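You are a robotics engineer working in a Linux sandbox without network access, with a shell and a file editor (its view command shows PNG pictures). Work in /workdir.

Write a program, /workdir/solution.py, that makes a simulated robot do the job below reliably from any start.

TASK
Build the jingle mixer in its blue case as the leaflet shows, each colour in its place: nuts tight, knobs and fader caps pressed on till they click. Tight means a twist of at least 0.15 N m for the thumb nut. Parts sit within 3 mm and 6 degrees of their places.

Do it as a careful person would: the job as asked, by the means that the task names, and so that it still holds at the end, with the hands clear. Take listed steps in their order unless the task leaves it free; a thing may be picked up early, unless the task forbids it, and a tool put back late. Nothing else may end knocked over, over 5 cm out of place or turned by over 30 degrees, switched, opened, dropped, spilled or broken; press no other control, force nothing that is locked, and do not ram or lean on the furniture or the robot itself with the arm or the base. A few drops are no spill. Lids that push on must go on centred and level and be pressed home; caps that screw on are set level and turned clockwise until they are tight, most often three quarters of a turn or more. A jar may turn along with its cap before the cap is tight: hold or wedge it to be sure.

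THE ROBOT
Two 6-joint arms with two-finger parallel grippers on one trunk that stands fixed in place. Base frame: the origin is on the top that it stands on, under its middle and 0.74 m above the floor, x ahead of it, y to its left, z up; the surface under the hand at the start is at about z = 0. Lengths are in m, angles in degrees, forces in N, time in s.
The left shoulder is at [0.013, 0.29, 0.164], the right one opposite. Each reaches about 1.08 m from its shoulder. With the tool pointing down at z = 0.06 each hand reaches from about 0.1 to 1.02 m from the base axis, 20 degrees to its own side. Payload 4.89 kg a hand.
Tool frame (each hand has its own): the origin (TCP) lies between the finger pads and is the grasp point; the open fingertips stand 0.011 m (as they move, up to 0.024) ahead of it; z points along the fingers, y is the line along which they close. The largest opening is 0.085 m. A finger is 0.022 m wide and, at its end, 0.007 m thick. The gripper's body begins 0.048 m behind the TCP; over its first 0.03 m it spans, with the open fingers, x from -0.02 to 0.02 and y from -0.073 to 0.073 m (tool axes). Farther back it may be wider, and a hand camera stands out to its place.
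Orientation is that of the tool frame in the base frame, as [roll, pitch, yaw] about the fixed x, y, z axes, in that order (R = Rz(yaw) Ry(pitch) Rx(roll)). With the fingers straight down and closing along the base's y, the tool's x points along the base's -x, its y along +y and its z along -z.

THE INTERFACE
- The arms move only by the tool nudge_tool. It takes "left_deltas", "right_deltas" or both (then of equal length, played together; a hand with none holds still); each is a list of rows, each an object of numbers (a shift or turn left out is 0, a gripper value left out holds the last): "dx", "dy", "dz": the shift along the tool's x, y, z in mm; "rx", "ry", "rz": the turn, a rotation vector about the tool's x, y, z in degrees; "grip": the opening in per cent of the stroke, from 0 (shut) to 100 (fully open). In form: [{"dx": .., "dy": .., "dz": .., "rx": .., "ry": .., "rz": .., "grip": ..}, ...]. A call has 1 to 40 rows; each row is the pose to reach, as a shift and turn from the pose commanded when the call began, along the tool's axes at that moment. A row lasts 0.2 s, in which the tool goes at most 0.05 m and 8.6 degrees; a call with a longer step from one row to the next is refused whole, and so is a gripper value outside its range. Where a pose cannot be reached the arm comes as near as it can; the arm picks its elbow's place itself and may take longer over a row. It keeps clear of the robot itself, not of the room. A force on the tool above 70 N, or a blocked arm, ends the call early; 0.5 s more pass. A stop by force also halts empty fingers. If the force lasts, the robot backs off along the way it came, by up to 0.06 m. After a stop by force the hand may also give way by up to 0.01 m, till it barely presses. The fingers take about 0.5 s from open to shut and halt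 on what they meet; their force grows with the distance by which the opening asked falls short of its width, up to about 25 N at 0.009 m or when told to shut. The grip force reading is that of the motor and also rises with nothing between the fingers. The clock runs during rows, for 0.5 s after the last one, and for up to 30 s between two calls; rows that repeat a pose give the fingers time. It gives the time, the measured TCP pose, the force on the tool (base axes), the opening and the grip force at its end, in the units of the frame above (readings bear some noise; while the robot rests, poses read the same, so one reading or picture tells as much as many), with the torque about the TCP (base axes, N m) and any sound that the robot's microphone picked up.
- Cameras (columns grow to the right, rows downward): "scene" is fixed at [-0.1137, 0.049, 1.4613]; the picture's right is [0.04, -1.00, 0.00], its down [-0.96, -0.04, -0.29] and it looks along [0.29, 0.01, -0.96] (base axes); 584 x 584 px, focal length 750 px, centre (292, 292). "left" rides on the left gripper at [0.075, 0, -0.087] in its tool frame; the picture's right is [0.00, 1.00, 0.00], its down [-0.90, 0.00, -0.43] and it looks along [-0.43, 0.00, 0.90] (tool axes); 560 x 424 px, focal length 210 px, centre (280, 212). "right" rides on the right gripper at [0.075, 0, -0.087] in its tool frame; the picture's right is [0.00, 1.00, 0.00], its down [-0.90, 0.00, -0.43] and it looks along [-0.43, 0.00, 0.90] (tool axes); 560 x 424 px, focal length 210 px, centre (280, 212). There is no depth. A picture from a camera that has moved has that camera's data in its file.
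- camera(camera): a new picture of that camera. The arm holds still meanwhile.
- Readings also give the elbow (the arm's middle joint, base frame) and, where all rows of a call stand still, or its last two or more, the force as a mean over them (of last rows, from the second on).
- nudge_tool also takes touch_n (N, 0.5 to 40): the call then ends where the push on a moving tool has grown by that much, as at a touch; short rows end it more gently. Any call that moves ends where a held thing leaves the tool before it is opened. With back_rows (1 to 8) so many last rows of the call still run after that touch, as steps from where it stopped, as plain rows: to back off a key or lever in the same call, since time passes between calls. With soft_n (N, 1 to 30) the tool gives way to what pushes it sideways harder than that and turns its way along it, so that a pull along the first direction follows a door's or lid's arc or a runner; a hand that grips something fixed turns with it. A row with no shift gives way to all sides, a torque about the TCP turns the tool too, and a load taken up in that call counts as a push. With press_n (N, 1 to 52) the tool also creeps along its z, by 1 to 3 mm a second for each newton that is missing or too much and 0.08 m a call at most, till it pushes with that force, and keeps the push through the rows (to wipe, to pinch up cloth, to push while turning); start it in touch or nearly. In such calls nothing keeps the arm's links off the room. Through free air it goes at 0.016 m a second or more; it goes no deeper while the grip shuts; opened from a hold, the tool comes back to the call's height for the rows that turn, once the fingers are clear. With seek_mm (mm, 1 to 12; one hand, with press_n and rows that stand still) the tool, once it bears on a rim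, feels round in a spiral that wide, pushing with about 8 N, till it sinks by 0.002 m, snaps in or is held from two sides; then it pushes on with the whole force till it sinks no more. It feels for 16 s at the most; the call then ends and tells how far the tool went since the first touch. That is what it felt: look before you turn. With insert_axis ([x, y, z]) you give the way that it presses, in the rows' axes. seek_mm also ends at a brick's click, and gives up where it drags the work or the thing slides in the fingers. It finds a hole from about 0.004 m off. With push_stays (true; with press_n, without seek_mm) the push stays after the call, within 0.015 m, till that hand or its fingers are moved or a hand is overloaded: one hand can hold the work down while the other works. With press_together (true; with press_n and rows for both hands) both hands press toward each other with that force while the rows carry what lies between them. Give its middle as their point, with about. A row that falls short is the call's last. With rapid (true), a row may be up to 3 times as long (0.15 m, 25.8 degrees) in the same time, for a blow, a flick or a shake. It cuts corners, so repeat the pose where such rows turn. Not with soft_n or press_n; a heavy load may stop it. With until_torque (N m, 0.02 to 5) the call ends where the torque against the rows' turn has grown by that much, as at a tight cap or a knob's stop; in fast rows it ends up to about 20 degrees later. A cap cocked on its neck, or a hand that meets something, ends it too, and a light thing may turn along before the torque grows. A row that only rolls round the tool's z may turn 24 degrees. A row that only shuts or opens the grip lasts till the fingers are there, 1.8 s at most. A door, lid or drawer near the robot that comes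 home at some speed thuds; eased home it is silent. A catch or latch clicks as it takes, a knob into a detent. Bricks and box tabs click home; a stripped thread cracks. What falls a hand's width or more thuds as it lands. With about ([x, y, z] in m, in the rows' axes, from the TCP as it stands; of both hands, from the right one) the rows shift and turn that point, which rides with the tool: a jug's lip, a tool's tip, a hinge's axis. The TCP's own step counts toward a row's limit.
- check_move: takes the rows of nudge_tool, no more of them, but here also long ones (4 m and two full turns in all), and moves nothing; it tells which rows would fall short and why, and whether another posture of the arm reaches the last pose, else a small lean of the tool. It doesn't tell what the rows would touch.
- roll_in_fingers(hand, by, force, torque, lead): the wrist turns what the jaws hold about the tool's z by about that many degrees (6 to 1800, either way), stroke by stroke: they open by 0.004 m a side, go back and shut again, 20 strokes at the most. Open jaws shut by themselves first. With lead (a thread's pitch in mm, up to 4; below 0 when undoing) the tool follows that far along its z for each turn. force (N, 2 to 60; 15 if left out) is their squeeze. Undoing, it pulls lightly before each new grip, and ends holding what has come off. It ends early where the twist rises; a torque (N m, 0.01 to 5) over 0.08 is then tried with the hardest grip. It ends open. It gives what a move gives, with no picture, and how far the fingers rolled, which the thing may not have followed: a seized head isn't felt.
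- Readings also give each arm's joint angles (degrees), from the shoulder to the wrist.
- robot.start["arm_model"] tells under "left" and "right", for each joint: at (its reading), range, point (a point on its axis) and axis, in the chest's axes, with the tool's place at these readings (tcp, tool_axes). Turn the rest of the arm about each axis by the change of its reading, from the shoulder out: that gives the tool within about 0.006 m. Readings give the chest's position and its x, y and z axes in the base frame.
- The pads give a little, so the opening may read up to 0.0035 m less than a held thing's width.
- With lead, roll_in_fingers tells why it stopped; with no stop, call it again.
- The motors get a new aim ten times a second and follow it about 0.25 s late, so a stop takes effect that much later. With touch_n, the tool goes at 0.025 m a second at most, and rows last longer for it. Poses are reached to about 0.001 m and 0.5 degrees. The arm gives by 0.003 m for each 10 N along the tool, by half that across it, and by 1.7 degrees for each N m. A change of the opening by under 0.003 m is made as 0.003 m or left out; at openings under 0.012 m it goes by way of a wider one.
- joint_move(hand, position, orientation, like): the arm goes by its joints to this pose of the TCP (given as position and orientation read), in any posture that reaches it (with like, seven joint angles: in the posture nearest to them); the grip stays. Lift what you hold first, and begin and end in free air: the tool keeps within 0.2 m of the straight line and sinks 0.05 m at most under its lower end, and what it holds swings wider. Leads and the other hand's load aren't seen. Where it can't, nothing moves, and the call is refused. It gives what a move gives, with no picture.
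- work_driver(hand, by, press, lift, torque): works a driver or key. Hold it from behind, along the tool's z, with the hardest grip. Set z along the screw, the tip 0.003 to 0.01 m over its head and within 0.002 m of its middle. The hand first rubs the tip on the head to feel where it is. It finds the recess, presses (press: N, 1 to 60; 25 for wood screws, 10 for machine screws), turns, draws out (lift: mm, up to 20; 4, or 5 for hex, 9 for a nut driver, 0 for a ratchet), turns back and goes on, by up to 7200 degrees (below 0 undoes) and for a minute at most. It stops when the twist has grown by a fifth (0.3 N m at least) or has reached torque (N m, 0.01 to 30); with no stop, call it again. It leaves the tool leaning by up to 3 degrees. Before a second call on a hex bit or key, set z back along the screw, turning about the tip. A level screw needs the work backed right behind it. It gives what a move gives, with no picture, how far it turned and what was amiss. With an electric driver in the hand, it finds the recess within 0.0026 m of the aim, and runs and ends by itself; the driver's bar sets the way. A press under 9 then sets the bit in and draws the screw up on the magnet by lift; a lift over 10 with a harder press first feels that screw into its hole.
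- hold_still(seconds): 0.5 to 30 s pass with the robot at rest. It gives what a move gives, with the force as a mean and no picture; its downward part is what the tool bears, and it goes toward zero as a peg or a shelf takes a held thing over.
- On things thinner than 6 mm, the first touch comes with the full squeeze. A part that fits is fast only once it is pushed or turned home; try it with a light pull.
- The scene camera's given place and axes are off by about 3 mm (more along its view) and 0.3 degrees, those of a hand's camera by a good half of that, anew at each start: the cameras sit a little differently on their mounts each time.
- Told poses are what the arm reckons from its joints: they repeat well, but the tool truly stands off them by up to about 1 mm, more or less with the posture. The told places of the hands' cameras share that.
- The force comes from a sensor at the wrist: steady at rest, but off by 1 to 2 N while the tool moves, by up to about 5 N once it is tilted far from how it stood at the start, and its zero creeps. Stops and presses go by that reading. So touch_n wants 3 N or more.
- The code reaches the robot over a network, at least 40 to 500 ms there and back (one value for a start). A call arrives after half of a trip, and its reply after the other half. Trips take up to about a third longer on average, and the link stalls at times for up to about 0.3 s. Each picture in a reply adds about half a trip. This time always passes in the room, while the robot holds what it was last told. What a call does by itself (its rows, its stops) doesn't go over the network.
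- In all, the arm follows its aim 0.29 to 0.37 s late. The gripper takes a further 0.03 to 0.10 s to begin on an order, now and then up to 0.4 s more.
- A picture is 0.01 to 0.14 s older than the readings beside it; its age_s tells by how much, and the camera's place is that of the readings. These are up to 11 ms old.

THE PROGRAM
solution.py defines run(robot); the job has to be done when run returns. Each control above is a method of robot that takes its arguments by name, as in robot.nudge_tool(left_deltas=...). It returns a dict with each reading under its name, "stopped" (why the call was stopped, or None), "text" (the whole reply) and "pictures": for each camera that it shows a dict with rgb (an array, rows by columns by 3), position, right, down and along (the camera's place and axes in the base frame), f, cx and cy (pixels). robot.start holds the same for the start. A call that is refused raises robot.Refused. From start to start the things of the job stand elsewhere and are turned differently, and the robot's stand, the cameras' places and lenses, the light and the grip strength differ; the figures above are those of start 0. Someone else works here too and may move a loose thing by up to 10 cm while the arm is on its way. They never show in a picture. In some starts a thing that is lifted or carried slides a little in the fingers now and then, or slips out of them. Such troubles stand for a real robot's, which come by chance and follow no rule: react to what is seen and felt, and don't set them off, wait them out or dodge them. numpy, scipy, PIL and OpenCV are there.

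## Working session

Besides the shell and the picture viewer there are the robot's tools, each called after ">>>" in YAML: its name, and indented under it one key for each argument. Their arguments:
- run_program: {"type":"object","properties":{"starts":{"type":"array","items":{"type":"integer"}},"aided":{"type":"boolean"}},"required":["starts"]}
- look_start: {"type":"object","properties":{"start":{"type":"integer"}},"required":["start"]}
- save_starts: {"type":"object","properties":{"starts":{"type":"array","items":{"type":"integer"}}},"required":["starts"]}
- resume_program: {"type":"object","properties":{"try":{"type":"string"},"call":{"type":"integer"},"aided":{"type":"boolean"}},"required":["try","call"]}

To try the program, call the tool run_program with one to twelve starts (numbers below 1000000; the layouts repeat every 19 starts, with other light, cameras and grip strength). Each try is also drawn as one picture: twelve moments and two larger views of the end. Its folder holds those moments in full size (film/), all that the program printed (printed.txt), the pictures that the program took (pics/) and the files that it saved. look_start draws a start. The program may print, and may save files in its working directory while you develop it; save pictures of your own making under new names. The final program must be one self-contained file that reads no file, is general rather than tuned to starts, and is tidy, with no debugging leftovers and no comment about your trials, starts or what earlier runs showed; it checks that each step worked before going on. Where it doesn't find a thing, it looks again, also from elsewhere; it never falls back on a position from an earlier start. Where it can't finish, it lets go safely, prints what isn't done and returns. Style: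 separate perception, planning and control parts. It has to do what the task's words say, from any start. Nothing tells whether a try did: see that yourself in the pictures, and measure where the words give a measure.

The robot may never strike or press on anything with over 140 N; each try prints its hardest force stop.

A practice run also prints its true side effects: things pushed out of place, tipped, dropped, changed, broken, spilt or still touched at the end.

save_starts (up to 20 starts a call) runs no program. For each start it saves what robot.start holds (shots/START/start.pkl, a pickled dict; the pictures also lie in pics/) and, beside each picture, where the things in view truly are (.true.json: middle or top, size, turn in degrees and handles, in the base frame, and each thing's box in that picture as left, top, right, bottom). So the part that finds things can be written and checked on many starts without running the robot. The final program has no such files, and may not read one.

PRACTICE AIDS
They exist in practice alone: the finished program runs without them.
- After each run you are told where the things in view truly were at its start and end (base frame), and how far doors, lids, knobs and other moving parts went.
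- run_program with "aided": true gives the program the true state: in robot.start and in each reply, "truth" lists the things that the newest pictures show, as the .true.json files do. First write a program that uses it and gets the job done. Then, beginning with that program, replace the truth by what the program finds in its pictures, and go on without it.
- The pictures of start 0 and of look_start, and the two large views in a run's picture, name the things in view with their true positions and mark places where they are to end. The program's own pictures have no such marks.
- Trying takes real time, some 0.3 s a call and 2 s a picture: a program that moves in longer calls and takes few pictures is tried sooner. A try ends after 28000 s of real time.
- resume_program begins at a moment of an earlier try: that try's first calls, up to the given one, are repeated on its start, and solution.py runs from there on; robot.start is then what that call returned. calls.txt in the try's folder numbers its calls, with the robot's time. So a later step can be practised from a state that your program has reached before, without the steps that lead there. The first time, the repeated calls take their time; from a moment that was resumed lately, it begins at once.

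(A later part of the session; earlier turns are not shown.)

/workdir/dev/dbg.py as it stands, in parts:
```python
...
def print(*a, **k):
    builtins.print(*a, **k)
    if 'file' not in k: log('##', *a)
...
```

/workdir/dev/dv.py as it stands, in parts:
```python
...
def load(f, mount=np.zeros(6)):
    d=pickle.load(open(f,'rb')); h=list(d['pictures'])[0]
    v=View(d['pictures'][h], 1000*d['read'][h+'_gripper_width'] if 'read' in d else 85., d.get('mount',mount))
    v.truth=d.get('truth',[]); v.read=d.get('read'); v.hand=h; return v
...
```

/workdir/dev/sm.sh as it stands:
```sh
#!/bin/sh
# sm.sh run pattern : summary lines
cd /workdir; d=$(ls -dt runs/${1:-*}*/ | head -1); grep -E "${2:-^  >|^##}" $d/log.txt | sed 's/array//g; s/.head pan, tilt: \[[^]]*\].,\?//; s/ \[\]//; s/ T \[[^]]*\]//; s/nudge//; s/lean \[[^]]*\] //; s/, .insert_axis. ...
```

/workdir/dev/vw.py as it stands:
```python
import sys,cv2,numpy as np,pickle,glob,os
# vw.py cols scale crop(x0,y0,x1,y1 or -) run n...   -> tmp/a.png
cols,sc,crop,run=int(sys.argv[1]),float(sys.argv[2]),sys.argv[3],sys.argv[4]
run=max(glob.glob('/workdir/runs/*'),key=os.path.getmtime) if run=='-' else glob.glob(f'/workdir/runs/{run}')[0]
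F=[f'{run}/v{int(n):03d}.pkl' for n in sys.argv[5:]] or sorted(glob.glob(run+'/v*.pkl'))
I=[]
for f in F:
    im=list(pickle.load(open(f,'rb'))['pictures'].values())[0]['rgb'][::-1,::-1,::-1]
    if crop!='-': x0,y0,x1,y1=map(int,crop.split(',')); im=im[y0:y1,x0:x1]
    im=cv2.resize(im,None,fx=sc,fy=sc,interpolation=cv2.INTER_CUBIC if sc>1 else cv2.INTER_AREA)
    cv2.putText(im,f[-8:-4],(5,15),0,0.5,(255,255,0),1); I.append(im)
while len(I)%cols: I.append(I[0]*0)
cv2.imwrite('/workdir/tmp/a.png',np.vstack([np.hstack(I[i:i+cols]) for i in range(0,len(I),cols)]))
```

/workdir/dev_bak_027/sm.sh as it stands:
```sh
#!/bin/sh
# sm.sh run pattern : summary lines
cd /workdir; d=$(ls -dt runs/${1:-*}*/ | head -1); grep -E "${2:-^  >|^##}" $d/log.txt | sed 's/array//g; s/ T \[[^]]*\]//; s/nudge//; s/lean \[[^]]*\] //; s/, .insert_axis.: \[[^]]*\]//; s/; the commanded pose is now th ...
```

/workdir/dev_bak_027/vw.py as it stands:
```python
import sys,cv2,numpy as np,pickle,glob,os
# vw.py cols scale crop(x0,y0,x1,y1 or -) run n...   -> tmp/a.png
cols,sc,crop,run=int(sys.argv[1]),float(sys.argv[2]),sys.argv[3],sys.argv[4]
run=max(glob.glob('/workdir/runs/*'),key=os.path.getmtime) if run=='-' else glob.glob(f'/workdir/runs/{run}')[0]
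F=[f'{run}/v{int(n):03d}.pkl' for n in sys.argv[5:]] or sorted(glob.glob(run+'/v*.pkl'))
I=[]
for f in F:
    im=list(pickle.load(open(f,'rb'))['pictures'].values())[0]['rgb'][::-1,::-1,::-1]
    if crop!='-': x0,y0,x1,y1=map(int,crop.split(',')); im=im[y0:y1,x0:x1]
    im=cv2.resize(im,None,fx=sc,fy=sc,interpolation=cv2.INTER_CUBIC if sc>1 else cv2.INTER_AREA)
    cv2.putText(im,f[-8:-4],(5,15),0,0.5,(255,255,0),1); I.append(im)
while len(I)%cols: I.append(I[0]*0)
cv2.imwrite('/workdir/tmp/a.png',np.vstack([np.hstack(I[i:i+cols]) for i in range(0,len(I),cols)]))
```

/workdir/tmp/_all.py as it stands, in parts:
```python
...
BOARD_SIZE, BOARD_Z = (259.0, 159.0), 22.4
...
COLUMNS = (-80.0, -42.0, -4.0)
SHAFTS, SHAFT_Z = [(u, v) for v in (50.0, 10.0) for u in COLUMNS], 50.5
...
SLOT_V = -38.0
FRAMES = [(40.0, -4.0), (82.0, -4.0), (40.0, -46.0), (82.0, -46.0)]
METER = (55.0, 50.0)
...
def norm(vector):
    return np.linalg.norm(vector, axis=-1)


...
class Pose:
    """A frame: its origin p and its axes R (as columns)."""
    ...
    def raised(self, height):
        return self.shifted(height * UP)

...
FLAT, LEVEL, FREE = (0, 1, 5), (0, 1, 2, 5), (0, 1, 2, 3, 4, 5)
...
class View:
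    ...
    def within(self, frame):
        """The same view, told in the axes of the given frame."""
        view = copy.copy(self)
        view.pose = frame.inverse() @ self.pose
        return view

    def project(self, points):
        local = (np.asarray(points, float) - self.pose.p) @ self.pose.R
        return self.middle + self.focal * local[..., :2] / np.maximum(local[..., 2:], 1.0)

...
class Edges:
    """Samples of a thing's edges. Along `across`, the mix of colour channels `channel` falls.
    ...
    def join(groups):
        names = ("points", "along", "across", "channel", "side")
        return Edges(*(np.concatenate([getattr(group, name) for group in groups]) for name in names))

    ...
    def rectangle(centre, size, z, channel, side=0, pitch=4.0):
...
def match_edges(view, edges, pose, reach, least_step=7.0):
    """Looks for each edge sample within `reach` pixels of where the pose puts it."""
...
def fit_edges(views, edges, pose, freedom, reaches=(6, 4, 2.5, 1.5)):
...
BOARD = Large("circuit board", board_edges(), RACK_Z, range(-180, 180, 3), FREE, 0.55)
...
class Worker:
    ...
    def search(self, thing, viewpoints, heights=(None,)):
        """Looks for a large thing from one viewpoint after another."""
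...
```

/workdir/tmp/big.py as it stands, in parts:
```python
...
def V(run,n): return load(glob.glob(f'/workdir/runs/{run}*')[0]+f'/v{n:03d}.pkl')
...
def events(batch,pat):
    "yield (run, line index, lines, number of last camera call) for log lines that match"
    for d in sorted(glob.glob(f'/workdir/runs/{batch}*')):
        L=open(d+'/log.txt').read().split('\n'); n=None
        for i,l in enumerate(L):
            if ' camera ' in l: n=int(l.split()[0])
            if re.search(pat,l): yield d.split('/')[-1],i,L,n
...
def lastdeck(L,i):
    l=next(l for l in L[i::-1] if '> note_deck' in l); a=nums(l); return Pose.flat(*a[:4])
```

View /workdir/tmp/b.png

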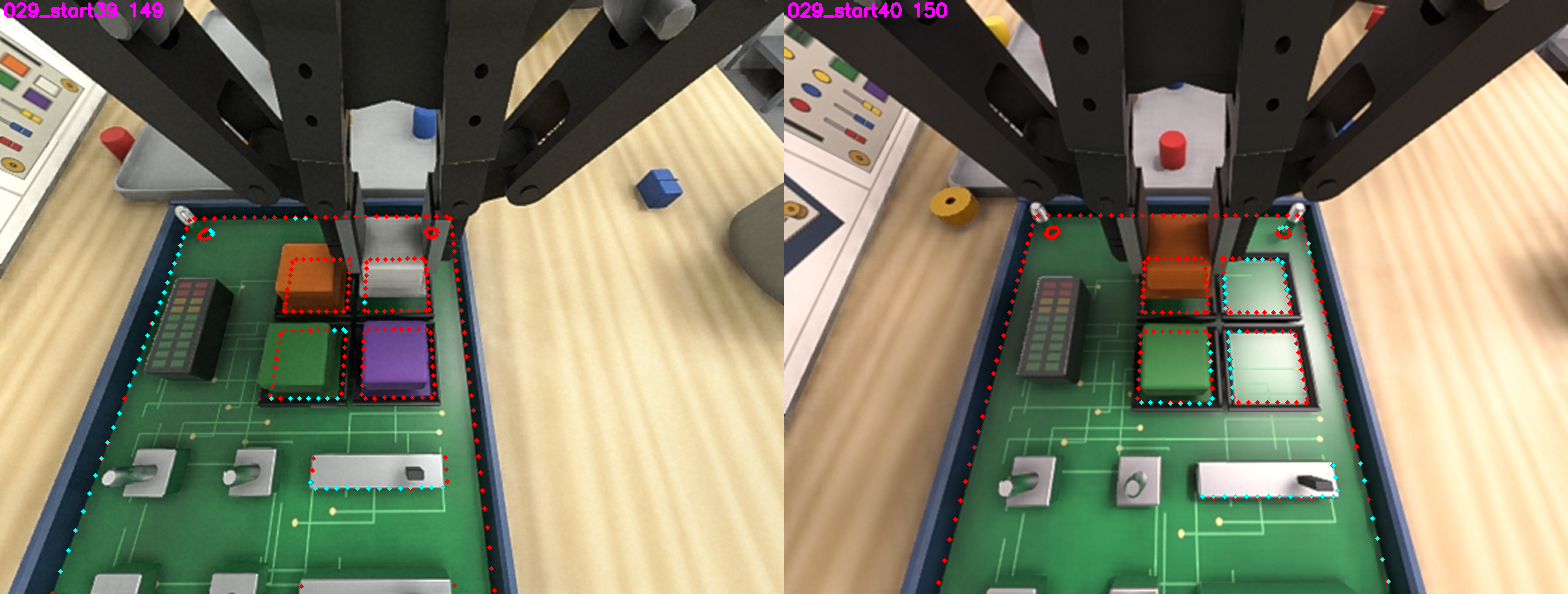

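View /workdir/tmp/a.png

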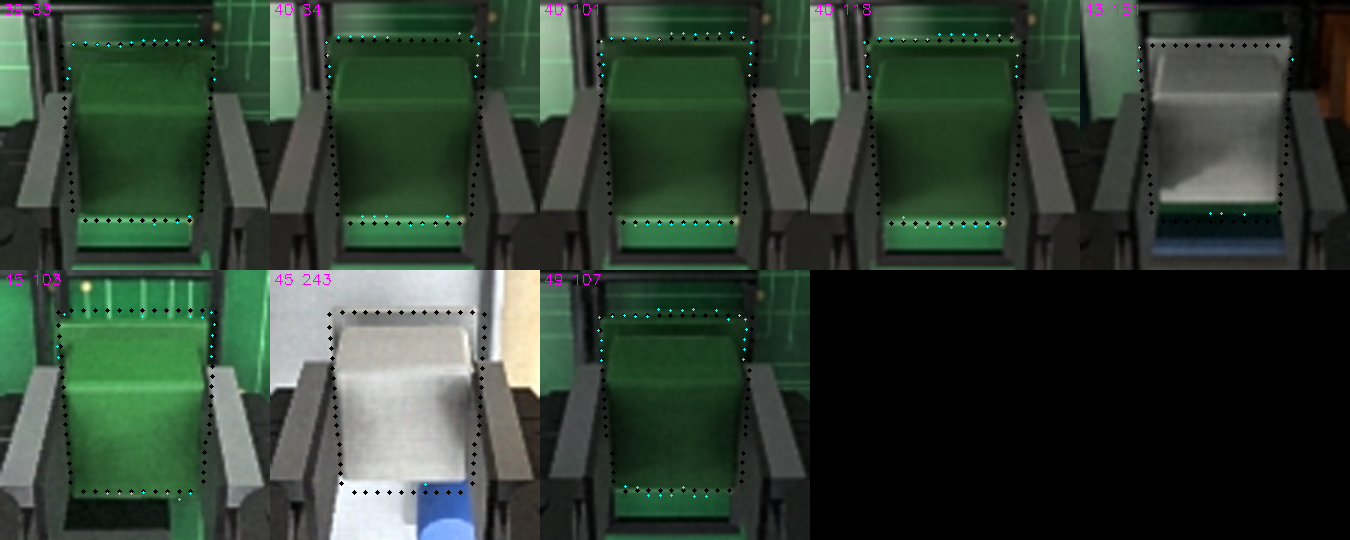

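```bash
cd /workdir/tmp; cat > t18.py <<'E'
from big import *
VV=[]
for r,i,L,n in events('029',r'> note_deck \(True'):
    v=V(r,n)
    if any(t['centre'][1]<0.25 for t in tr(v,'panel')): continue
    g=fit_edges([v],BOARD.edges,lastdeck(L,i).raised(BOARD_Z),FLAT)
    if g.share>0.5: VV.append(v.within(g.pose))
print(len(VV)); VV=VV[::2]
I0=Pose((0,0,0))
def est(name,make,x0):
    x=np.array(x0,float)
    for reach in (4,3,2,2):
        E=make(x); obs=[]
        for v in VV:
            m=match_edges(v,E,I0,reach); idx=[int(np.argmin(norm(E.points-p))) for p in m.points]; obs.append((v,m,idx))
        def res(y):
            P=make(y).points
            return np.concatenate([((v.project(P[idx])-m.pixels)*m.normals).sum(1) for v,m,idx in obs if idx])
        x=least_squares(res,x,loss='cauchy',f_scale=0.5).x
    e=res(x); print(name,x,(abs(e)<0.7).sum()/sum(m.expected for _,m,_ in obs))
def rect(c,size,nom,z,ch,side=0):
    E=Edges.rectangle((0,0),nom,0,ch,side); E.points=E.points*(size[0]/nom[0],size[1]/nom[1],1)+(*c,z); return E
est('pot',lambda x:Edges.join([rect(np.add(s,x[3:]),x[:2],(16,16),x[2],(1,0,0)) for s in SHAFTS]),(16,16,9,0,0))
est('fader',lambda x:Edges.join([rect(np.add((u,SLOT_V),x[3:]),x[:2],(12,52),x[2],(1,0,0)) for u in COLUMNS]),(12,52,9,0,0))
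est('meter',lambda x:Edges.join([rect(np.add(METER,x[3:]),x[:2],(46,20),x[2],(0,-1,0),1),rect(np.add(METER,x[3:]),x[:2],(46,20),0,(0,-1,0),-1)]),(46,20,14,0,0))
est('fouter',lambda x:Edges.join([rect(np.add((61,-25),x[3:]),x[:2],(80,80),x[2],(0,-1,0),1),rect(np.add((61,-25),x[3:]),x[:2],(80,80),0,(0,-1,0),-1)]),(80,80,3.5,0,0))
for ch in ((-1,1,0),(0,1,0),(0,1,-0.5)):
  est('finner',lambda x:Edges.join([rect(np.add(f,x[3:]),x[:2],(33,33),z,ch,s) for f in FRAMES for z,s in ((x[2],-1),(0,1))]),(33.4,33.4,3.5,0,0))
  est('outer',lambda x:rect(x[3:],x[:2],BOARD_SIZE,x[2],ch),(*BOARD_SIZE,0,0,0))
E
python t18.py; cd ..; dev/sm.sh 029_start45 '.' 220 | awk '/search \(.circuit/{f=1} f' | head -34
```

```text
75
pot [15.76 16.17  9.49 -0.08 -0.12] 0.8030389908256881
fader [11.6  51.52  8.52 -0.05 -0.06] 0.8712676056338028
meter [45.15 18.9  17.37 -0.24 -0.18] 0.7983935742971887
fouter [80.15 80.18  4.73 -0.33  0.21] 0.7608772550406792
finner [33.51 33.4   2.55  0.    0.06] 0.6663714854992252
outer [258.87 158.88  -0.44  -0.17  -0.06] 0.6807913775284217
finner [33.16 33.33  2.96 -0.08  0.07] 0.7374833850243686
outer [258.49 158.6   -0.12  -0.15  -0.05] 0.9047689354791082
finner [33.22 33.36  3.06 -0.1   0.07] 0.7326096588391671
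outer [258.49 158.61  -0.09  -0.15  -0.05] 0.9075605434140579
 > search ('circuit board', '[225.9 472.5 18.8] yaw -93.86 tilt 0.19')
50 check every row is in reach
51 t81/57 l [274.4 472.6 119.8] yaw -3.6 F [-0.7, -0.5, 0.4] w 24.5 0.0 
52 camera left
53 t83/58 l [257.5 473.9 82. ] yaw -3.6 F [-0.6, -0.2, 0.6] w 24.5 0.0 
54 t85/59 l {'touch_n': 4.5} [246. 475.3 55.6] yaw -3.6 F [-0.5, -0.1, 0.6] w 24.5 0.1 
55 t86/60 l [245.9 475.3 55.7] yaw -3.6 F [-1.1, -0.5, 0.7] w 6.0 26.3 
56 t88/62 l [246.8 475.4 116.9] yaw -3.5 F [0.7, -0.1, -1.4] w 6.0 25.8 
57 camera left
 > measure_hold ('[234. 472.4 73.4] yaw -93.55 tilt 25.72', [('circuit board', [0.229, 0.473], -94.0, 26, [0.034, 0.136])])
## Setback: there is no way to the case with the circuit board.
58 t91/65 l [256.8 475.8 113.6] yaw -3.7 F [-1.1, -1.0, 0.8] w 0.0 19.9 ['stop 8 (left hand): the held thing left the tool']
## Setback: the left arm was stopped: stopped in row 8 (left hand): the held thing left the tool.
59 t92/66 l [256.9 475.8 113.5] yaw -3.7 F [-1.1, -1.1, 0.4] w 12.1 0.0 
60 t94/66 l [275.2 474.4 130.1] yaw -3.7 F [-1.0, -0.3, 0.1] w 12.1 0.1 
61 t97/68 l [260.6 108.6 170. ] yaw -0.1 F [0.2, 0.5, 0.1] w 85.2 0.0 
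62 camera left
 > search ('case', '[218.9 109.7 1.2] yaw -89.97')
63 camera right
64 t100/71 l [340. 419.9 239.7] yaw -0.1 F [0.2, -0.3, 0.0] w 85.2 0.1 
65 camera left
 > search ('circuit board', '[238.5 480. 19.9] yaw -84.57 tilt 0.92')
66 check every row is in reach
67 t103/73 l [267.6 488.2 124.9] yaw 5.3 F [-0.7, -0.2, 0.9] w 24.5 0.1 
68 camera left
69 t104/75 l [259.2 486.6 84.1] yaw 5.3 F [-0.5, -0.2, 0.8] w 24.5 0.0 
70 t106/76 l {'touch_n': 4.5} [253.4 485.5 56.8] yaw 5.3 F [-0.2, 0.1, 0.8] w 24.5 0.0 
71 t108/76 l [253.4 485.4 56.9] yaw 5.3 F [-0.4, 0.1, 0.9] w 6.0 25.9 
72 t110/78 l [253.1 485.6 116.4] yaw 5.3 F [-0.1, -0.2, -1.9] w 6.0 25.3 
73 camera left
 > measure_hold ('[238.6 479.5 80.1] yaw -84.46 tilt 0.63', [('circuit board', [0.239, 0.48], -84.0, 1, [0.075, 0.11])])
74 t113/81 l [335.7 402.8 116.8] yaw -0.1 F [-0.8, 0.0, -1.3] w 6.0 26.3 
75 camera right
76 t117/85 l [234.5 113.8 115.8] yaw -0.2 F [-0.2, 0.2, -0.9] w 6.0 26.3 
```

```bash
cd /workdir/tmp; cat > hist.py <<'E'
# hist.py run name : changes of true pose over the pictures
from big import *
d=glob.glob(f'/workdir/runs/{sys.argv[1]}*')[0]; last={}
for f in sorted(glob.glob(d+'/v*.pkl'),key=lambda f:int(f.split('/v')[-1][:-4])):
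    for t in pickle.load(open(f,'rb')).get('truth',[]):
        if re.search(sys.argv[2],t['name']):
            c=np.array(t['centre'])*1000; H=last.setdefault(t['name'],[])
            if all(norm(c-h)>float(sys.argv[3] if len(sys.argv)>3 else 3) for h in H): H.append(c); print(f.split('/')[-1][1:-4],t['name'],c,t['yaw'],t['tilt'])
E
python hist.py 029_start45 'panel|nut|white|case|tray'; cd ..; dev/sm.sh 029_start45 'search|##|note_deck' 150 | tail -32
```

```text
007 front panel [473. 428.  28.] -8.0 2
007 white jingle pad [ 335. -158.   15.] -90.0 0
007 thumb nut [ 354. -232.   11.] 162.0 0
007 thumb nut [350. -40.   7.] 40.0 0
007 thumb nut [ 275. -222.   11.] -90.0 0
007 thumb nut [ 275. -286.   11.] -90.0 0
111 front panel [466. 615.  27.] 0.0 2
111 thumb nut [330. -36.   7.] 104.0 0
167 white jingle pad [174.  27.  53.] 179.0 0
175 white jingle pad [ 440. -241.   11.] -136.0 0
222 white jingle pad [ 245. -277.   53.] -89.0 0
230 white jingle pad [ 360. -401.   11.] -89.0 0
243 white jingle pad [ 149. -174.   51.] 0.0 1
251 white jingle pad [ 360. -380.   11.] 0.0 0
262 white jingle pad [ 247. -287.   53.] -89.0 0
 > search ('case', '[218.9 109.7 1.2] yaw -89.97')
 > search ('circuit board', '[238.5 480. 19.9] yaw -84.57 tilt 0.92')
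 > note_deck (True, '[220.2 109.5 0. ] yaw -90.11')
## Setback: the pad has slid in the fingers.
 > note_deck (True, '[220.6 109.6 0. ] yaw -90.35')
 > note_deck (True, '[220.8 110.5 0. ] yaw -90.42')
 > note_deck (True, '[220.6 109.4 0. ] yaw -90.48')
 > note_deck (True, '[220.8 109.4 0. ] yaw -90.50')
 > note_deck (True, '[221. 109.3 0. ] yaw -90.39')
 > note_deck (True, '[221.2 108.5 0. ] yaw -90.45')
 > note_deck (False, '[221.2 108.5 0. ] yaw -90.45')
 > note_deck (True, '[220.4 108.6 0. ] yaw -90.53')
 > note_deck (False, '[220.4 108.6 0. ] yaw -90.53')
## Setback: the mixer is no longer where it was.
 > note_deck (True, '[220.3 109.3 0. ] yaw -90.23')
 > note_deck (False, '[220.3 109.3 0. ] yaw -90.23')
## Setback: the mixer is no longer where it was.
 > note_deck (True, '[220.7 109.3 0. ] yaw -90.25')
 > note_deck (False, '[220.7 109.3 0. ] yaw -90.25')
## Setback: the mixer is no longer where it was.
 > note_deck (False, '[220.7 109.3 0. ] yaw -90.25')
 > search ('case', '[ 290.1 -193.5 -26.6] yaw -89.76')
 > note_deck (False, '[ 290.1 -193.5 0. ] yaw -89.76')
## Setback: the mixer is no longer where it was.
 > note_deck (False, '[ 290.1 -193.5 0. ] yaw -89.76')
 > search ('case', '[ 231.3 -220.7 -0.3] yaw -179.73')
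## Setback: the pad has slid in the fingers.
 > note_deck (False, '[ 231.3 -220.7 0. ] yaw -179.73')
 > search ('case', '[ 292.8 -204.9 -35. ] yaw -89.69')
 > note_deck (False, '[ 292.8 -204.9 0. ] yaw -89.69')
## Setback: the mixer is no longer where it was.
## Stopped, because the mixer is no longer where it was. Not done: the jingle pads; the front panel; the thumb nuts; the knobs; the fader caps.
```

```bash
cd /workdir; dev/sm.sh 029_start45 '.' 200 | awk '/^76 /{f=1} f' | grep -v "check every" | head -42; dev/sm.sh 029_start45 '.' 200 | grep -B8 -m1 "290.1 -193.5 -26"; python dev/vw.py 3 0.9 - 029_start45 74 86 91 95 103 111
```

```text
76 t117/85 l [234.5 113.8 115.8] yaw -0.2 F [-0.2, 0.2, -0.9] w 6.0 26.3 
77 camera left
 > measure_hold ('[219.5 109.1 79.5] yaw -89.96 tilt 0.20', [('circuit board', [0.22, 0.11], -90.0, 0, [0.076, 0.108])])
78 t119/87 l [234.1 114.8 96.8] yaw -0.2 F [-0.8, -0.5, -0.9] w 6.0 26.0 
79 camera left
 > measure_hold ('[219.2 110.1 60.5] yaw -89.98 tilt 0.20', [('circuit board', [0.22, 0.111], -90.0, 0, [0.057, 0.089])])
80 t120/89 l [234.2 114.6 93.3] yaw -0.2 F [-0.2, -0.4, -1.2] w 6.0 26.0 
81 t125/92 l {'touch_n': 4.5} [234.1 114.3 59.7] yaw -0.2 F [-0.5, -0.3, 1.1] w 6.0 25.9 ['stop 19 (left hand): TOUCH']
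82 camera left
 > measure_hold ('[219.2 110.1 23.4] yaw -90.00 tilt 0.11', [('circuit board', [0.22, 0.11], -90.0, 0, [0.02, 0.051])])
83 t126/94 l [234.1 114.3 59.6] yaw -0.2 F [-0.5, -0.1, 1.0] w 18.0 0.1 
84 t128/96 l [249.7 114.5 129.9] yaw -0.2 F [-0.4, -0.2, -0.5] w 18.0 0.1 
85 t129/96 l [259.1 109.3 150.3] yaw 0.0 F [-0.5, 0.2, 0.3] w 84.8 0.0 
86 camera left
87 t132/98 l [379.4 400. 250.6] yaw -0.0 F [0.4, -0.4, 0.1] w 84.8 0.0 
88 t136/100 l [191.8 839.8 351.2] yaw 60.1 F [-0.2, -0.5, 0.1] w 84.8 0.1 
90 t140/102 r [259.7 109.8 149.5] yaw -0.2 F [0.1, 0.0, 0.2] w 85.2 0.1 
91 camera right
 > note_deck (True, '[220.2 109.5 0. ] yaw -90.11')
93 t145/105 r [ 411.4 -204.8 75.8] yaw 98.2 F [0.3, -0.1, 0.6] w 45.2 0.0 
94 camera right
 > note_parts (10, 17)
 > approach ('green', 'pad', '[ 411.1 -205.2 0. ] yaw 7.15', 0.89, True, [('green jingle pad', [0.411, -0.204], 97.0, 0, [0.0, 0.022])])
95 t147/107 r [ 411.3 -204.6 55.4] yaw 97.1 F [-0.2, 0.0, 0.5] w 39.9 0.1 
96 t149/108 r {'touch_n': 4.5} [ 411.8 -204.5 33.7] yaw 97.1 F [0.0, -0.3, 0.4] w 39.9 0.1 
97 t150/109 r [ 411.9 -204.5 34. ] yaw 97.1 F [-0.1, -0.3, 1.0] w 26.0 26.9 
98 check right hand would fall short: row 6, 7, 8 (row 6: joint 6 at its end (1 is at the shoulder); short by 0.007 m a
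99 check right hand would fall short: row 7, 8, 9 (row 7: joint 6 at its end (1 is at the shoulder); short by 0.008 m a
100 check right hand would fall short: row 7, 8, 9 (row 7: joint 6 at its end (1 is at the shoulder); short by 0.005 m a
102 t156/113 r [216.2 69.2 76.1] yaw 0.2 F [0.1, 0.1, 0.6] w 26.0 26.6 
103 camera right
 > held_pose ('pad', ([ 0.74, 0. , 34. ]), (([-2.6, 0. , 0. ]), 0.52, 15))
## Setback: the pad has slid in the fingers.
105 t160/118 r [ 460. -221.1 49.5] yaw -45.0 F [0.3, 0.0, 0.4] w 26.0 26.7 
106 t163/120 r {'touch_n': 4.5} [ 460.5 -220.9 36.2] yaw -45.0 F [0.2, 0.3, 0.9] w 26.0 27.0 ['stop 8 (right hand): TOUCH']
107 t164/120 r [ 460.5 -221. 36.1] yaw -45.0 F [0.0, 0.0, 0.4] w 38.1 0.1 
108 t166/121 r [ 459.5 -220.8 115.4] yaw -45.0 F [0.3, 0.0, -0.4] w 38.1 0.2 
110 t170/124 r [259.4 109.4 148.7] yaw 0.1 F [0.3, -0.4, 0.3] w 84.8 0.1 
111 camera right
 > note_deck (True, '[220.6 109.6 0. ] yaw -90.35')
113 t174/127 r [ 460.2 -219.5 75.8] yaw -44.8 F [0.2, 0.0, 0.4] w 44.9 0.1 
114 camera right
207 check every row is in reach
208 t332/255 r [260.3 109.5 148.6] yaw 0.2 F [0.5, -0.2, -0.2] w 84.8 0.1 
209 camera right
 > note_deck (False, '[220.7 109.3 0. ] yaw -90.25')
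210 t334/256 r [329.9 70.3 260.9] yaw -0.3 F [0.3, -0.3, -0.4] w 84.8 0.2 
211 camera right
212 t336/258 r [330.3 -19.9 279.8] yaw 0.2 F [0.3, 0.0, -0.2] w 84.8 0.1 
213 camera right
 > search ('case', '[ 290.1 -193.5 -26.6] yaw -89.76')Traceback (most recent call last):
  File "/workdir/dev/vw.py", line 8, in <module>
    im=list(pickle.load(open(f,'rb'))['pictures'].values())[0]['rgb'][::-1,::-1,::-1]
                        ~~~~^^^^^^^^
FileNotFoundError: [Errno 2] No such file or directory: '/workdir/runs/029_start45/v074.pkl'
```

```bash
cd /workdir; dev/sm.sh 029_start45 '.' 200 | grep -v "check every" | head -34 | grep -v camera; python dev/vw.py 3 0.9 - 029_start45 7 49 65 86 209 211
```

```text
1 t2/1 l [473.6 19.7 345.1] yaw -0.1 F [-0.2, -0.3, -0.2] w 85.2 0.0 
2 t3/2 r [ 576.2 -484.5 345.1] yaw -0.0 F [-0.1, -0.1, -0.5] w 85.2 0.0 
3 t6/3 l [379.1 399.4 344.6] yaw -0.1 F [-0.1, -0.2, 0.0] w 85.2 0.1 
4 t10/5 l [192.4 840.4 350.7] yaw 60.3 F [-0.3, 0.0, 0.2] w 85.2 0.0 
5 t13/6 r [ 330.2 -150.2 344.8] yaw -0.0 F [0.3, -0.3, 0.3] w 85.2 0.0 
6 t15/7 r [330.2 70. 259.9] yaw -0.0 F [0.3, -0.1, 0.1] w 85.2 0.0 
 > search ('case', '[217. 106.6 1.1] yaw -89.99')
8 t17/9 r [216.9 46.3 200.8] yaw -0.0 F [0.3, 0.3, 0.3] w 85.2 0.0 
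10 t20/11 r [216.9 107. 130.2] yaw -59.9 F [0.0, -0.2, 0.4] w 85.2 0.1 
12 t23/13 r [217.3 106. 130.2] yaw -0.1 F [1.0, 0.9, 0.0] w 85.2 0.1 
14 t25/15 r [187.1 147. 120.9] yaw -0.2 F [-0.3, -1.0, 0.2] w 85.2 0.0 
16 t29/17 r [217.3 106. 129.4] yaw 100.3 F [-0.3, 0.3, 0.1] w 85.2 0.0 
 > calibrate_mount [ 1.78 1.87 3.54 -0.12 0.12 0.18]
18 t33/19 r [260.3 -20.8 220.4] yaw -0.2 F [-0.7, -0.8, -0.1] w 85.2 0.1 
 > search ('leaflet', '[399.3 39.9 4.9] yaw -88.79 tilt 60.00')
20 t36/22 r [359.1 -94.1 119.8] yaw -0.1 F [-1.1, -0.9, 0.2] w 85.2 0.2 
23 t38/24 r [ 310.6 -160.8 200.3] yaw 0.2 F [0.2, 0.4, -0.5] w 85.2 0.0 
 > note_parts (14, 14)
26 t42/27 r [ 190.9 -121.1 190. ] yaw 0.1 F [0.2, -0.1, 0.1] w 85.2 0.0 
 > note_parts (14, 17)
29 t46/30 r [ 91.1 -91.1 189.7] yaw 89.9 F [0.0, 0.2, 0.1] w 85.2 0.0 
 > note_parts (11, 17)
31 t51/34 r [ 380.2 -379.8 259.8] yaw 100.0 F [0.4, -0.1, -0.1] w 85.2 0.1 
```

View /workdir/tmp/a.png

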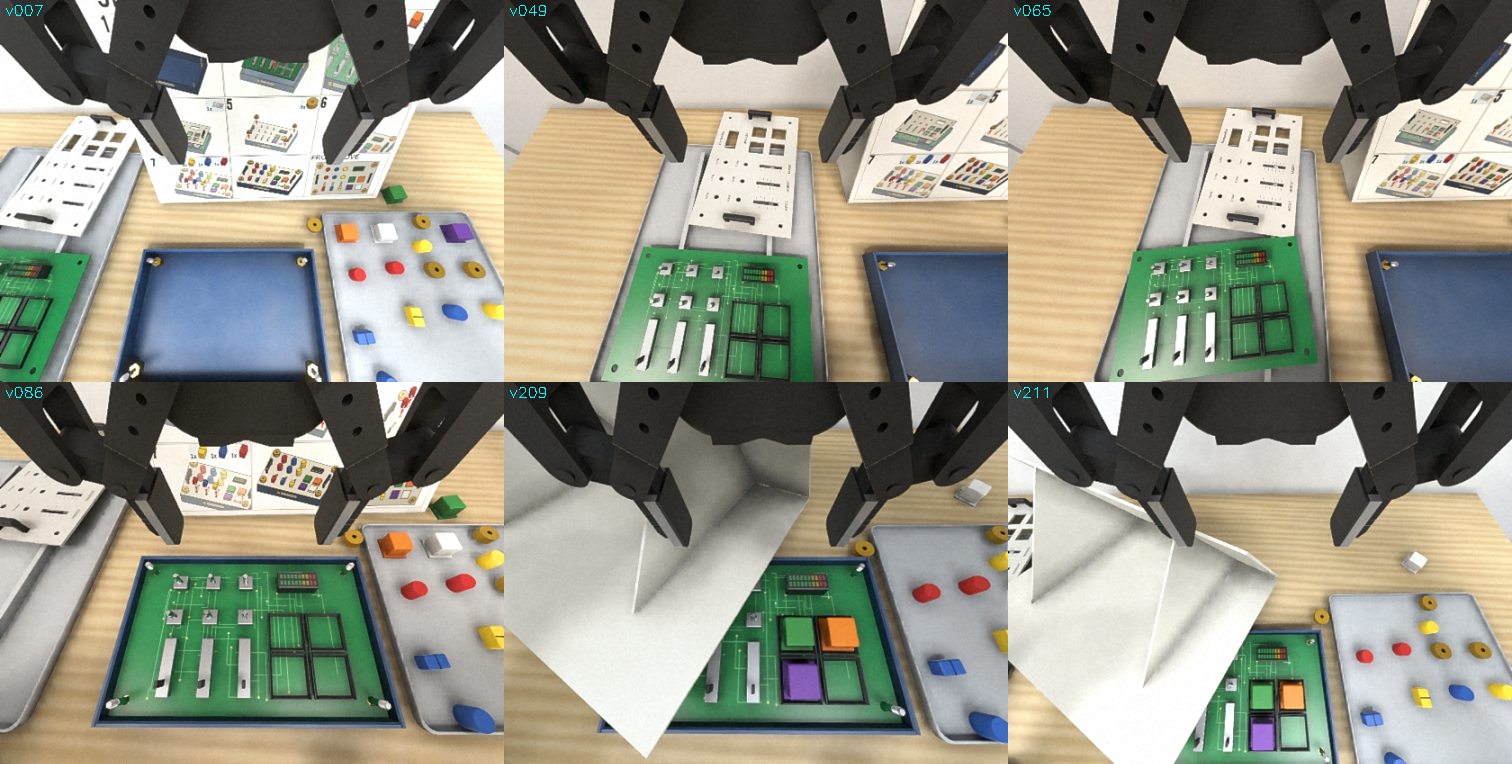

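```bash
cd /workdir/tmp; python - <<'E'
from big import *
d='/workdir/runs/029_start45'
for f in sorted(glob.glob(d+'/v*.pkl'))[18:40]:
    T=pickle.load(open(f,'rb'))['truth']; print(f[-7:-4],[(t['name'][:6],t['centre'][:2]) for t in T if 'panel' in t['name'] or ('nut' in t['name'] and t['centre'][1]>-.1) or 'red knob' in t['name'] and t['centre'][1]>-.12])
E
sed -n 108,112p ../runs/029_start45/calls.txt | cut -c1-200; grep -E "^(105|108|110) " ../runs/029_start45/log.txt
```

```text
047 [('front ', [0.473, 0.428]), ('thumb ', [0.35, -0.04]), ('red kn', [0.268, -0.096])]
049 [('front ', [0.473, 0.428]), ('thumb ', [0.35, -0.04]), ('red kn', [0.268, -0.096])]
052 [('front ', [0.473, 0.428]), ('thumb ', [0.35, -0.04]), ('red kn', [0.268, -0.096])]
057 [('front ', [0.473, 0.428]), ('thumb ', [0.35, -0.04]), ('red kn', [0.268, -0.096])]
062 [('front ', [0.472, 0.428]), ('thumb ', [0.35, -0.04]), ('red kn', [0.268, -0.096])]
063 [('front ', [0.472, 0.428]), ('thumb ', [0.35, -0.04]), ('red kn', [0.268, -0.096])]
065 [('front ', [0.472, 0.428]), ('thumb ', [0.35, -0.04]), ('red kn', [0.268, -0.096])]
068 [('front ', [0.472, 0.428]), ('thumb ', [0.35, -0.04]), ('red kn', [0.268, -0.096])]
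073 [('front ', [0.473, 0.428]), ('thumb ', [0.35, -0.04]), ('red kn', [0.268, -0.096])]
075 [('front ', [0.473, 0.428]), ('thumb ', [0.35, -0.04]), ('red kn', [0.268, -0.096])]
077 [('front ', [0.473, 0.428]), ('thumb ', [0.35, -0.04]), ('red kn', [0.268, -0.096])]
079 [('front ', [0.473, 0.428]), ('thumb ', [0.35, -0.04]), ('red kn', [0.268, -0.096])]
082 [('front ', [0.473, 0.428]), ('thumb ', [0.35, -0.04]), ('red kn', [0.268, -0.096])]
086 [('front ', [0.473, 0.428]), ('thumb ', [0.35, -0.04]), ('red kn', [0.268, -0.096])]
091 [('front ', [0.473, 0.428]), ('thumb ', [0.35, -0.04]), ('red kn', [0.268, -0.096])]
094 [('front ', [0.473, 0.428]), ('thumb ', [0.35, -0.04]), ('red kn', [0.268, -0.096])]
103 [('front ', [0.473, 0.428]), ('thumb ', [0.35, -0.04]), ('red kn', [0.268, -0.096])]
111 [('front ', [0.466, 0.615]), ('thumb ', [0.33, -0.036]), ('red kn', [0.266, -0.096])]
114 [('front ', [0.466, 0.615]), ('thumb ', [0.33, -0.036]), ('red kn', [0.266, -0.096])]
120 [('front ', [0.466, 0.615]), ('thumb ', [0.33, -0.036]), ('red kn', [0.266, -0.096])]
125 [('front ', [0.466, 0.615]), ('thumb ', [0.33, -0.036]), ('red kn', [0.266, -0.096])]
128 [('front ', [0.466, 0.615]), ('thumb ', [0.33, -0.036]), ('red kn', [0.266, -0.096])]
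108 165.9 s nudge_tool
109 166.0 s check_move
110 169.8 s nudge_tool
111 169.9 s camera
112 170.2 s check_move
105 t160/118 r nudge  [ 460.  -221.1   49.5] yaw -45.0 lean [ 0.1 -0.1] F [0.3, 0.0, 0.4] T [0.01, 0.05, 0.01] w 26.0 26.7 
108 t166/121 r nudge  [ 459.5 -220.8  115.4] yaw -45.0 lean [0.1 0. ] F [0.3, 0.0, -0.4] T [0.03, 0.07, -0.03] w 38.1 0.2 
110 t170/124 r nudge  [259.4 109.4 148.7] yaw 0.1 lean [ 0.1 -0.1] F [0.3, -0.4, 0.3] T [0.08, 0.05, -0.05] w 84.8 0.1 
```

```bash
cd /workdir; f(){ echo "=== $1"; dev/sm.sh 029_start$1 '.' 230 | grep -v "check every\|camera" | grep -B$3 -A$4 -m1 "$2"; }; f 41 "left the tool" 5 12; f 46 "missed the pad" 6 0; f 49 "missed the pad" 6 0; f 48 "met something" 12 16
```

```text
=== 41
 > note_parts (1, 2)
 > approach ('blue', 'fader cap', '[ 159.1 -139.9 0. ] yaw 5.47', 0.68, True,)
489 t918/754 r [ 159.2 -140.3 44. ] yaw 95.7 F [1.0, -0.4, 0.2] w 27.9 0.1 
490 t919/755 r {'touch_n': 4.5} [ 159.2 -140.4 27.9] yaw 95.7 F [0.4, -0.5, 0.6] w 27.9 0.1 
491 t921/755 r [ 159.2 -140.4 27.9] yaw 95.7 F [0.3, -0.7, 0.7] w 13.9 36.4 
493 t923/757 r [191.4 -69.5 114.6] yaw 120.0 F [0.8, -0.4, 0.3] w 0.0 28.1 ['stop 9 (right hand): the held thing left the tool']
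## Setback: the right arm was stopped: stopped in row 9 (right hand): the held thing left the tool.
494 t924/758 r [191.8 -69.7 114.5] yaw 119.9 F [0.1, -0.5, 0.4] w 8.1 0.1 
496 t929/760 r [360.3 60.2 150.1] yaw -0.0 F [0.6, -0.5, 0.1] w 85.3 0.1 
 > note_deck (True, '[319.6 60.1 0. ] yaw -90.51')
499 t932/762 r [ 408.9 -209.9 200. ] yaw 0.1 F [0.4, 0.3, 0.1] w 85.3 0.1 
 > note_parts (0, 1)
502 t935/764 r [ 289.6 -170. 189.5] yaw 0.0 F [0.5, -0.5, 0.3] w 85.3 0.0 
 > note_parts (2, 2)
505 t940/767 r [ 174.2 -133.7 70.3] yaw -62.9 F [0.7, 0.1, 0.4] w 45.3 0.1 
 > note_parts (1, 2)
 > approach ('blue', 'fader cap', '[ 174.4 -133. 0. ] yaw 25.41', 0.93, True,)
507 t941/770 r [ 174. -132.9 44.3] yaw -64.4 F [0.3, -0.4, 1.1] w 28.5 0.1 
=== 46
92 t174/111 r [ 347.5 -257.3 80. ] yaw 75.6 F [-0.4, 0.5, 0.2] w 44.9 0.1 
 > note_parts (9, 16)
 > approach ('orange', 'pad', '[ 348.2 -256.6 4. ] yaw 74.64', 0.74, True, [('orange jingle pad', [0.349, -0.257], -105.0, 0, [0.004, 0.026])])
94 t176/113 r [ 348. -257.1 60.1] yaw 74.7 F [-0.7, -0.4, 0.1] w 40.0 0.0 
95 t178/114 r {'touch_n': 4.5} [ 348.1 -257.1 38.3] yaw 74.7 F [-0.3, -0.3, -0.5] w 40.0 0.1 
96 t180/114 r [ 348.1 -257.1 38.3] yaw 74.7 F [-0.4, -0.1, -0.5] w 0.0 21.4 
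## Setback: the fingers missed the pad.
=== 49
77 t118/82 r [ 501.3 -320. 75. ] yaw 23.1 F [-0.2, 0.3, 1.1] w 45.2 0.1 
 > note_parts (8, 17)
 > approach ('green', 'pad', '[ 502.2 -319.4 0. ] yaw 23.68', 0.94, True, [('green jingle pad', [0.503, -0.32], -156.0, 0, [0.0, 0.022])])
79 t120/85 r [ 501.9 -319.1 55.9] yaw 23.6 F [0.0, 0.3, 0.7] w 39.9 0.2 
80 t122/86 r {'touch_n': 4.5} [ 502. -318.9 34. ] yaw 23.6 F [-0.3, 0.1, 1.4] w 39.9 0.0 
81 t123/86 r [ 501.9 -318.8 33.9] yaw 23.6 F [0.2, 0.2, 1.1] w 0.0 18.8 
## Setback: the fingers missed the pad.
=== 48
505 check right hand would fall short: row 6, 7, 8, 9, 10 (row 6: joint 6 at its end (1 is at the shoulder); short by 0.
506 check right hand would fall short: row 6 (row 6: the arm would meet the robot's body; short by 0.02 m and 219.0 degr
507 check right hand would fall short: row 7 (row 7: the arm would meet the robot's body; short by 0.057 m and 240.0 deg
508 check right hand would fall short: row 7, 8, 9 (row 7: joint 6 at its end (1 is at the shoulder); short by 0.01 m an
509 check right hand would fall short: row 7 (row 7: the arm would meet the robot's body; short by 0.017 m and 0.0 degre
510 check right hand would fall short: row 7 (row 7: the arm would meet the robot's body; short by 0.017 m and 0.0 degre
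511 check right hand would fall short: row 7 (row 7: the arm would meet the robot's body; short by 0.017 m and 0.0 degre
513 t970/809 r [ 25.3 -236.2 60.2] yaw 68.4 F [-1.9, 1.1, -1.0] w 46.4 0.1 
 > note_parts (1, 3)
 > approach ('red', 'fader cap', '[ 11.2 -273.8 0. ] yaw 93.03', 0.88, False,)
515 t972/811 r [ 17.6 -257.5 46.1] yaw 68.0 F [-1.0, 0.3, -0.9] w 46.4 0.0 
516 t973/811 r {'touch_n': 4.5} [ 17.6 -257.5 46.1] yaw 68.0 F [-1.1, 0.2, -0.8] w 46.4 0.1 ["right hand out of reach, approached as far as the arm can: row 1 (row 1: the arm would meet the robot's body; short by 0.004 m and 0.0 d
## Setback: the fingers met something beside the fader cap.
517 t974/812 r [ 17.6 -257.6 46.2] yaw 68.0 F [-0.9, -0.2, -1.1] w 54.4 0.0 
518 t976/813 r [ 32.5 -220.1 115.5] yaw 68.0 F [-0.4, 1.1, -1.7] w 54.4 0.1 
520 t980/815 r [306.2 106.3 151.6] yaw 0.2 F [1.0, -0.5, -0.5] w 85.2 0.0 
 > note_deck (True, '[266.5 107.2 0. ] yaw -89.01')
523 t983/816 r [ 355.7 -163.3 199.7] yaw -0.2 F [-0.1, 0.0, -1.1] w 85.2 0.1 
 > note_parts (1, 2)
526 t986/819 r [ 236.5 -123. 189.6] yaw -0.2 F [0.1, 0.0, -0.4] w 85.2 0.1 
 > note_parts (2, 2)
529 t990/822 r [136.4 -92.8 189.4] yaw 90.1 F [0.6, -0.1, -0.3] w 85.2 0.0 
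 > note_parts (2, 2)
532 t994/826 r [ 436.5 -293. 200.4] yaw -0.0 F [0.2, 0.8, -1.3] w 85.2 0.1 
 > note_parts (0, 2)
535 t999/829 r [ 46.1 -123. 199.1] yaw 120.0 F [0.5, 0.2, -0.7] w 85.2 0.1 
 > note_parts (3, 3)
537 check right hand would fall short: row 6 (row 6: the arm would meet the robot's body; short by 0.017 m and 199.0 deg
538 check right hand would fall short: row 8 (row 8: the arm would meet the robot's body; short by 0.032 m and 202.0 deg
```

```bash
cd /workdir/tmp; python hist.py 029_start46 'orange' ; python hist.py 029_start49 'green'; cd ..; dev/sm.sh 029_start48 '.' 200 | awk '/^535 /{f=1} f' | grep -v "check " | head -30 | cut -c1-190; N=$(dev/sm.sh 029_start48 '.' 200 | awk '/^500 /{f=1} f' | grep -B2 "approach" | grep camera | cut -d' ' -f1 | head -4); echo $N; python dev/vw.py 2 1.2 - 029_start48 $N
```

```text
007 orange jingle pad [ 349. -257.   15.] -105.0 0
101 orange jingle pad [ 294. -232.   15.] -106.0 0
113 orange jingle pad [315.  28.  53.] 180.0 0
118 orange jingle pad [315.  27.  34.] 180.0 0
007 green jingle pad [ 503. -320.   11.] -156.0 0
086 green jingle pad [ 579. -375.   11.] -156.0 0
107 green jingle pad [316.  19.  54.] 90.0 1
115 green jingle pad [180. -21.  11.] 90.0 0
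130 green jingle pad [314.  19.  34.] 0.0 0
535 t999/829 r [ 46.1 -123. 199.1] yaw 120.0 F [0.5, 0.2, -0.7] w 85.2 0.1 
536 camera right
 > note_parts (3, 3)
547 t1006/838 r [ 25.1 -237.1 61.1] yaw 68.4 F [-0.4, 0.9, -1.2] w 46.4 0.0 
548 camera right
 > note_parts (1, 3)
 > approach ('red', 'fader cap', '[ 11.2 -273.9 0. ] yaw 92.36', 0.82, False,)
549 t1008/840 r [ 20.1 -253.9 41.9] yaw 67.3 F [-0.7, 0.8, -1.1] w 46.4 0.1 
550 t1009/840 r {'touch_n': 4.5} [ 15.9 -263.6 29.7] yaw 67.3 F [-1.1, 0.0, -1.7] w 46.4 0.1 
551 t1011/841 r [ 15.9 -263.5 29.7] yaw 67.3 F [-1.2, -0.3, -1.5] w 27.6 31.9 
## Setback: the fingers missed the fader cap.
552 t1012/842 r [ 15.9 -263.5 29.7] yaw 67.3 F [-1.2, -0.3, -1.5] w 36.4 0.1 
553 t1014/843 r [ 45.7 -192.8 115.3] yaw 67.3 F [-0.2, 0.6, -1.5] w 36.4 0.0 
555 t1018/845 r [307.3 107.3 150. ] yaw 0.2 F [-0.9, 0.7, -0.3] w 85.2 0.1 
556 camera right
 > note_deck (True, '[266.3 107.1 0. ] yaw -89.06')
558 t1022/847 r [ 356.3 -162.7 200.3] yaw 0.2 F [-0.4, 1.2, -0.2] w 85.2 0.0 
559 camera right
 > note_parts (1, 2)
561 t1024/850 r [ 236.4 -122.8 190.2] yaw 0.2 F [0.7, 0.1, -0.4] w 85.2 0.1 
562 camera right
 > note_parts (2, 2)
564 t1029/853 r [136.2 -93.1 189.9] yaw 89.9 F [0.2, 0.0, -0.5] w 85.2 0.1 
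565 camera right
 > note_parts (2, 2)
567 t1034/857 r [ 436.9 -293.4 200.4] yaw -0.0 F [-0.4, 0.1, -0.9] w 85.2 0.1 
568 camera right
 > note_parts (0, 2)
570 t1038/860 r [ 46.4 -123.3 200.3] yaw 119.9 F [0.3, 0.5, -0.6] w 85.2 0.1 
571 camera right
514 548 583 618
```

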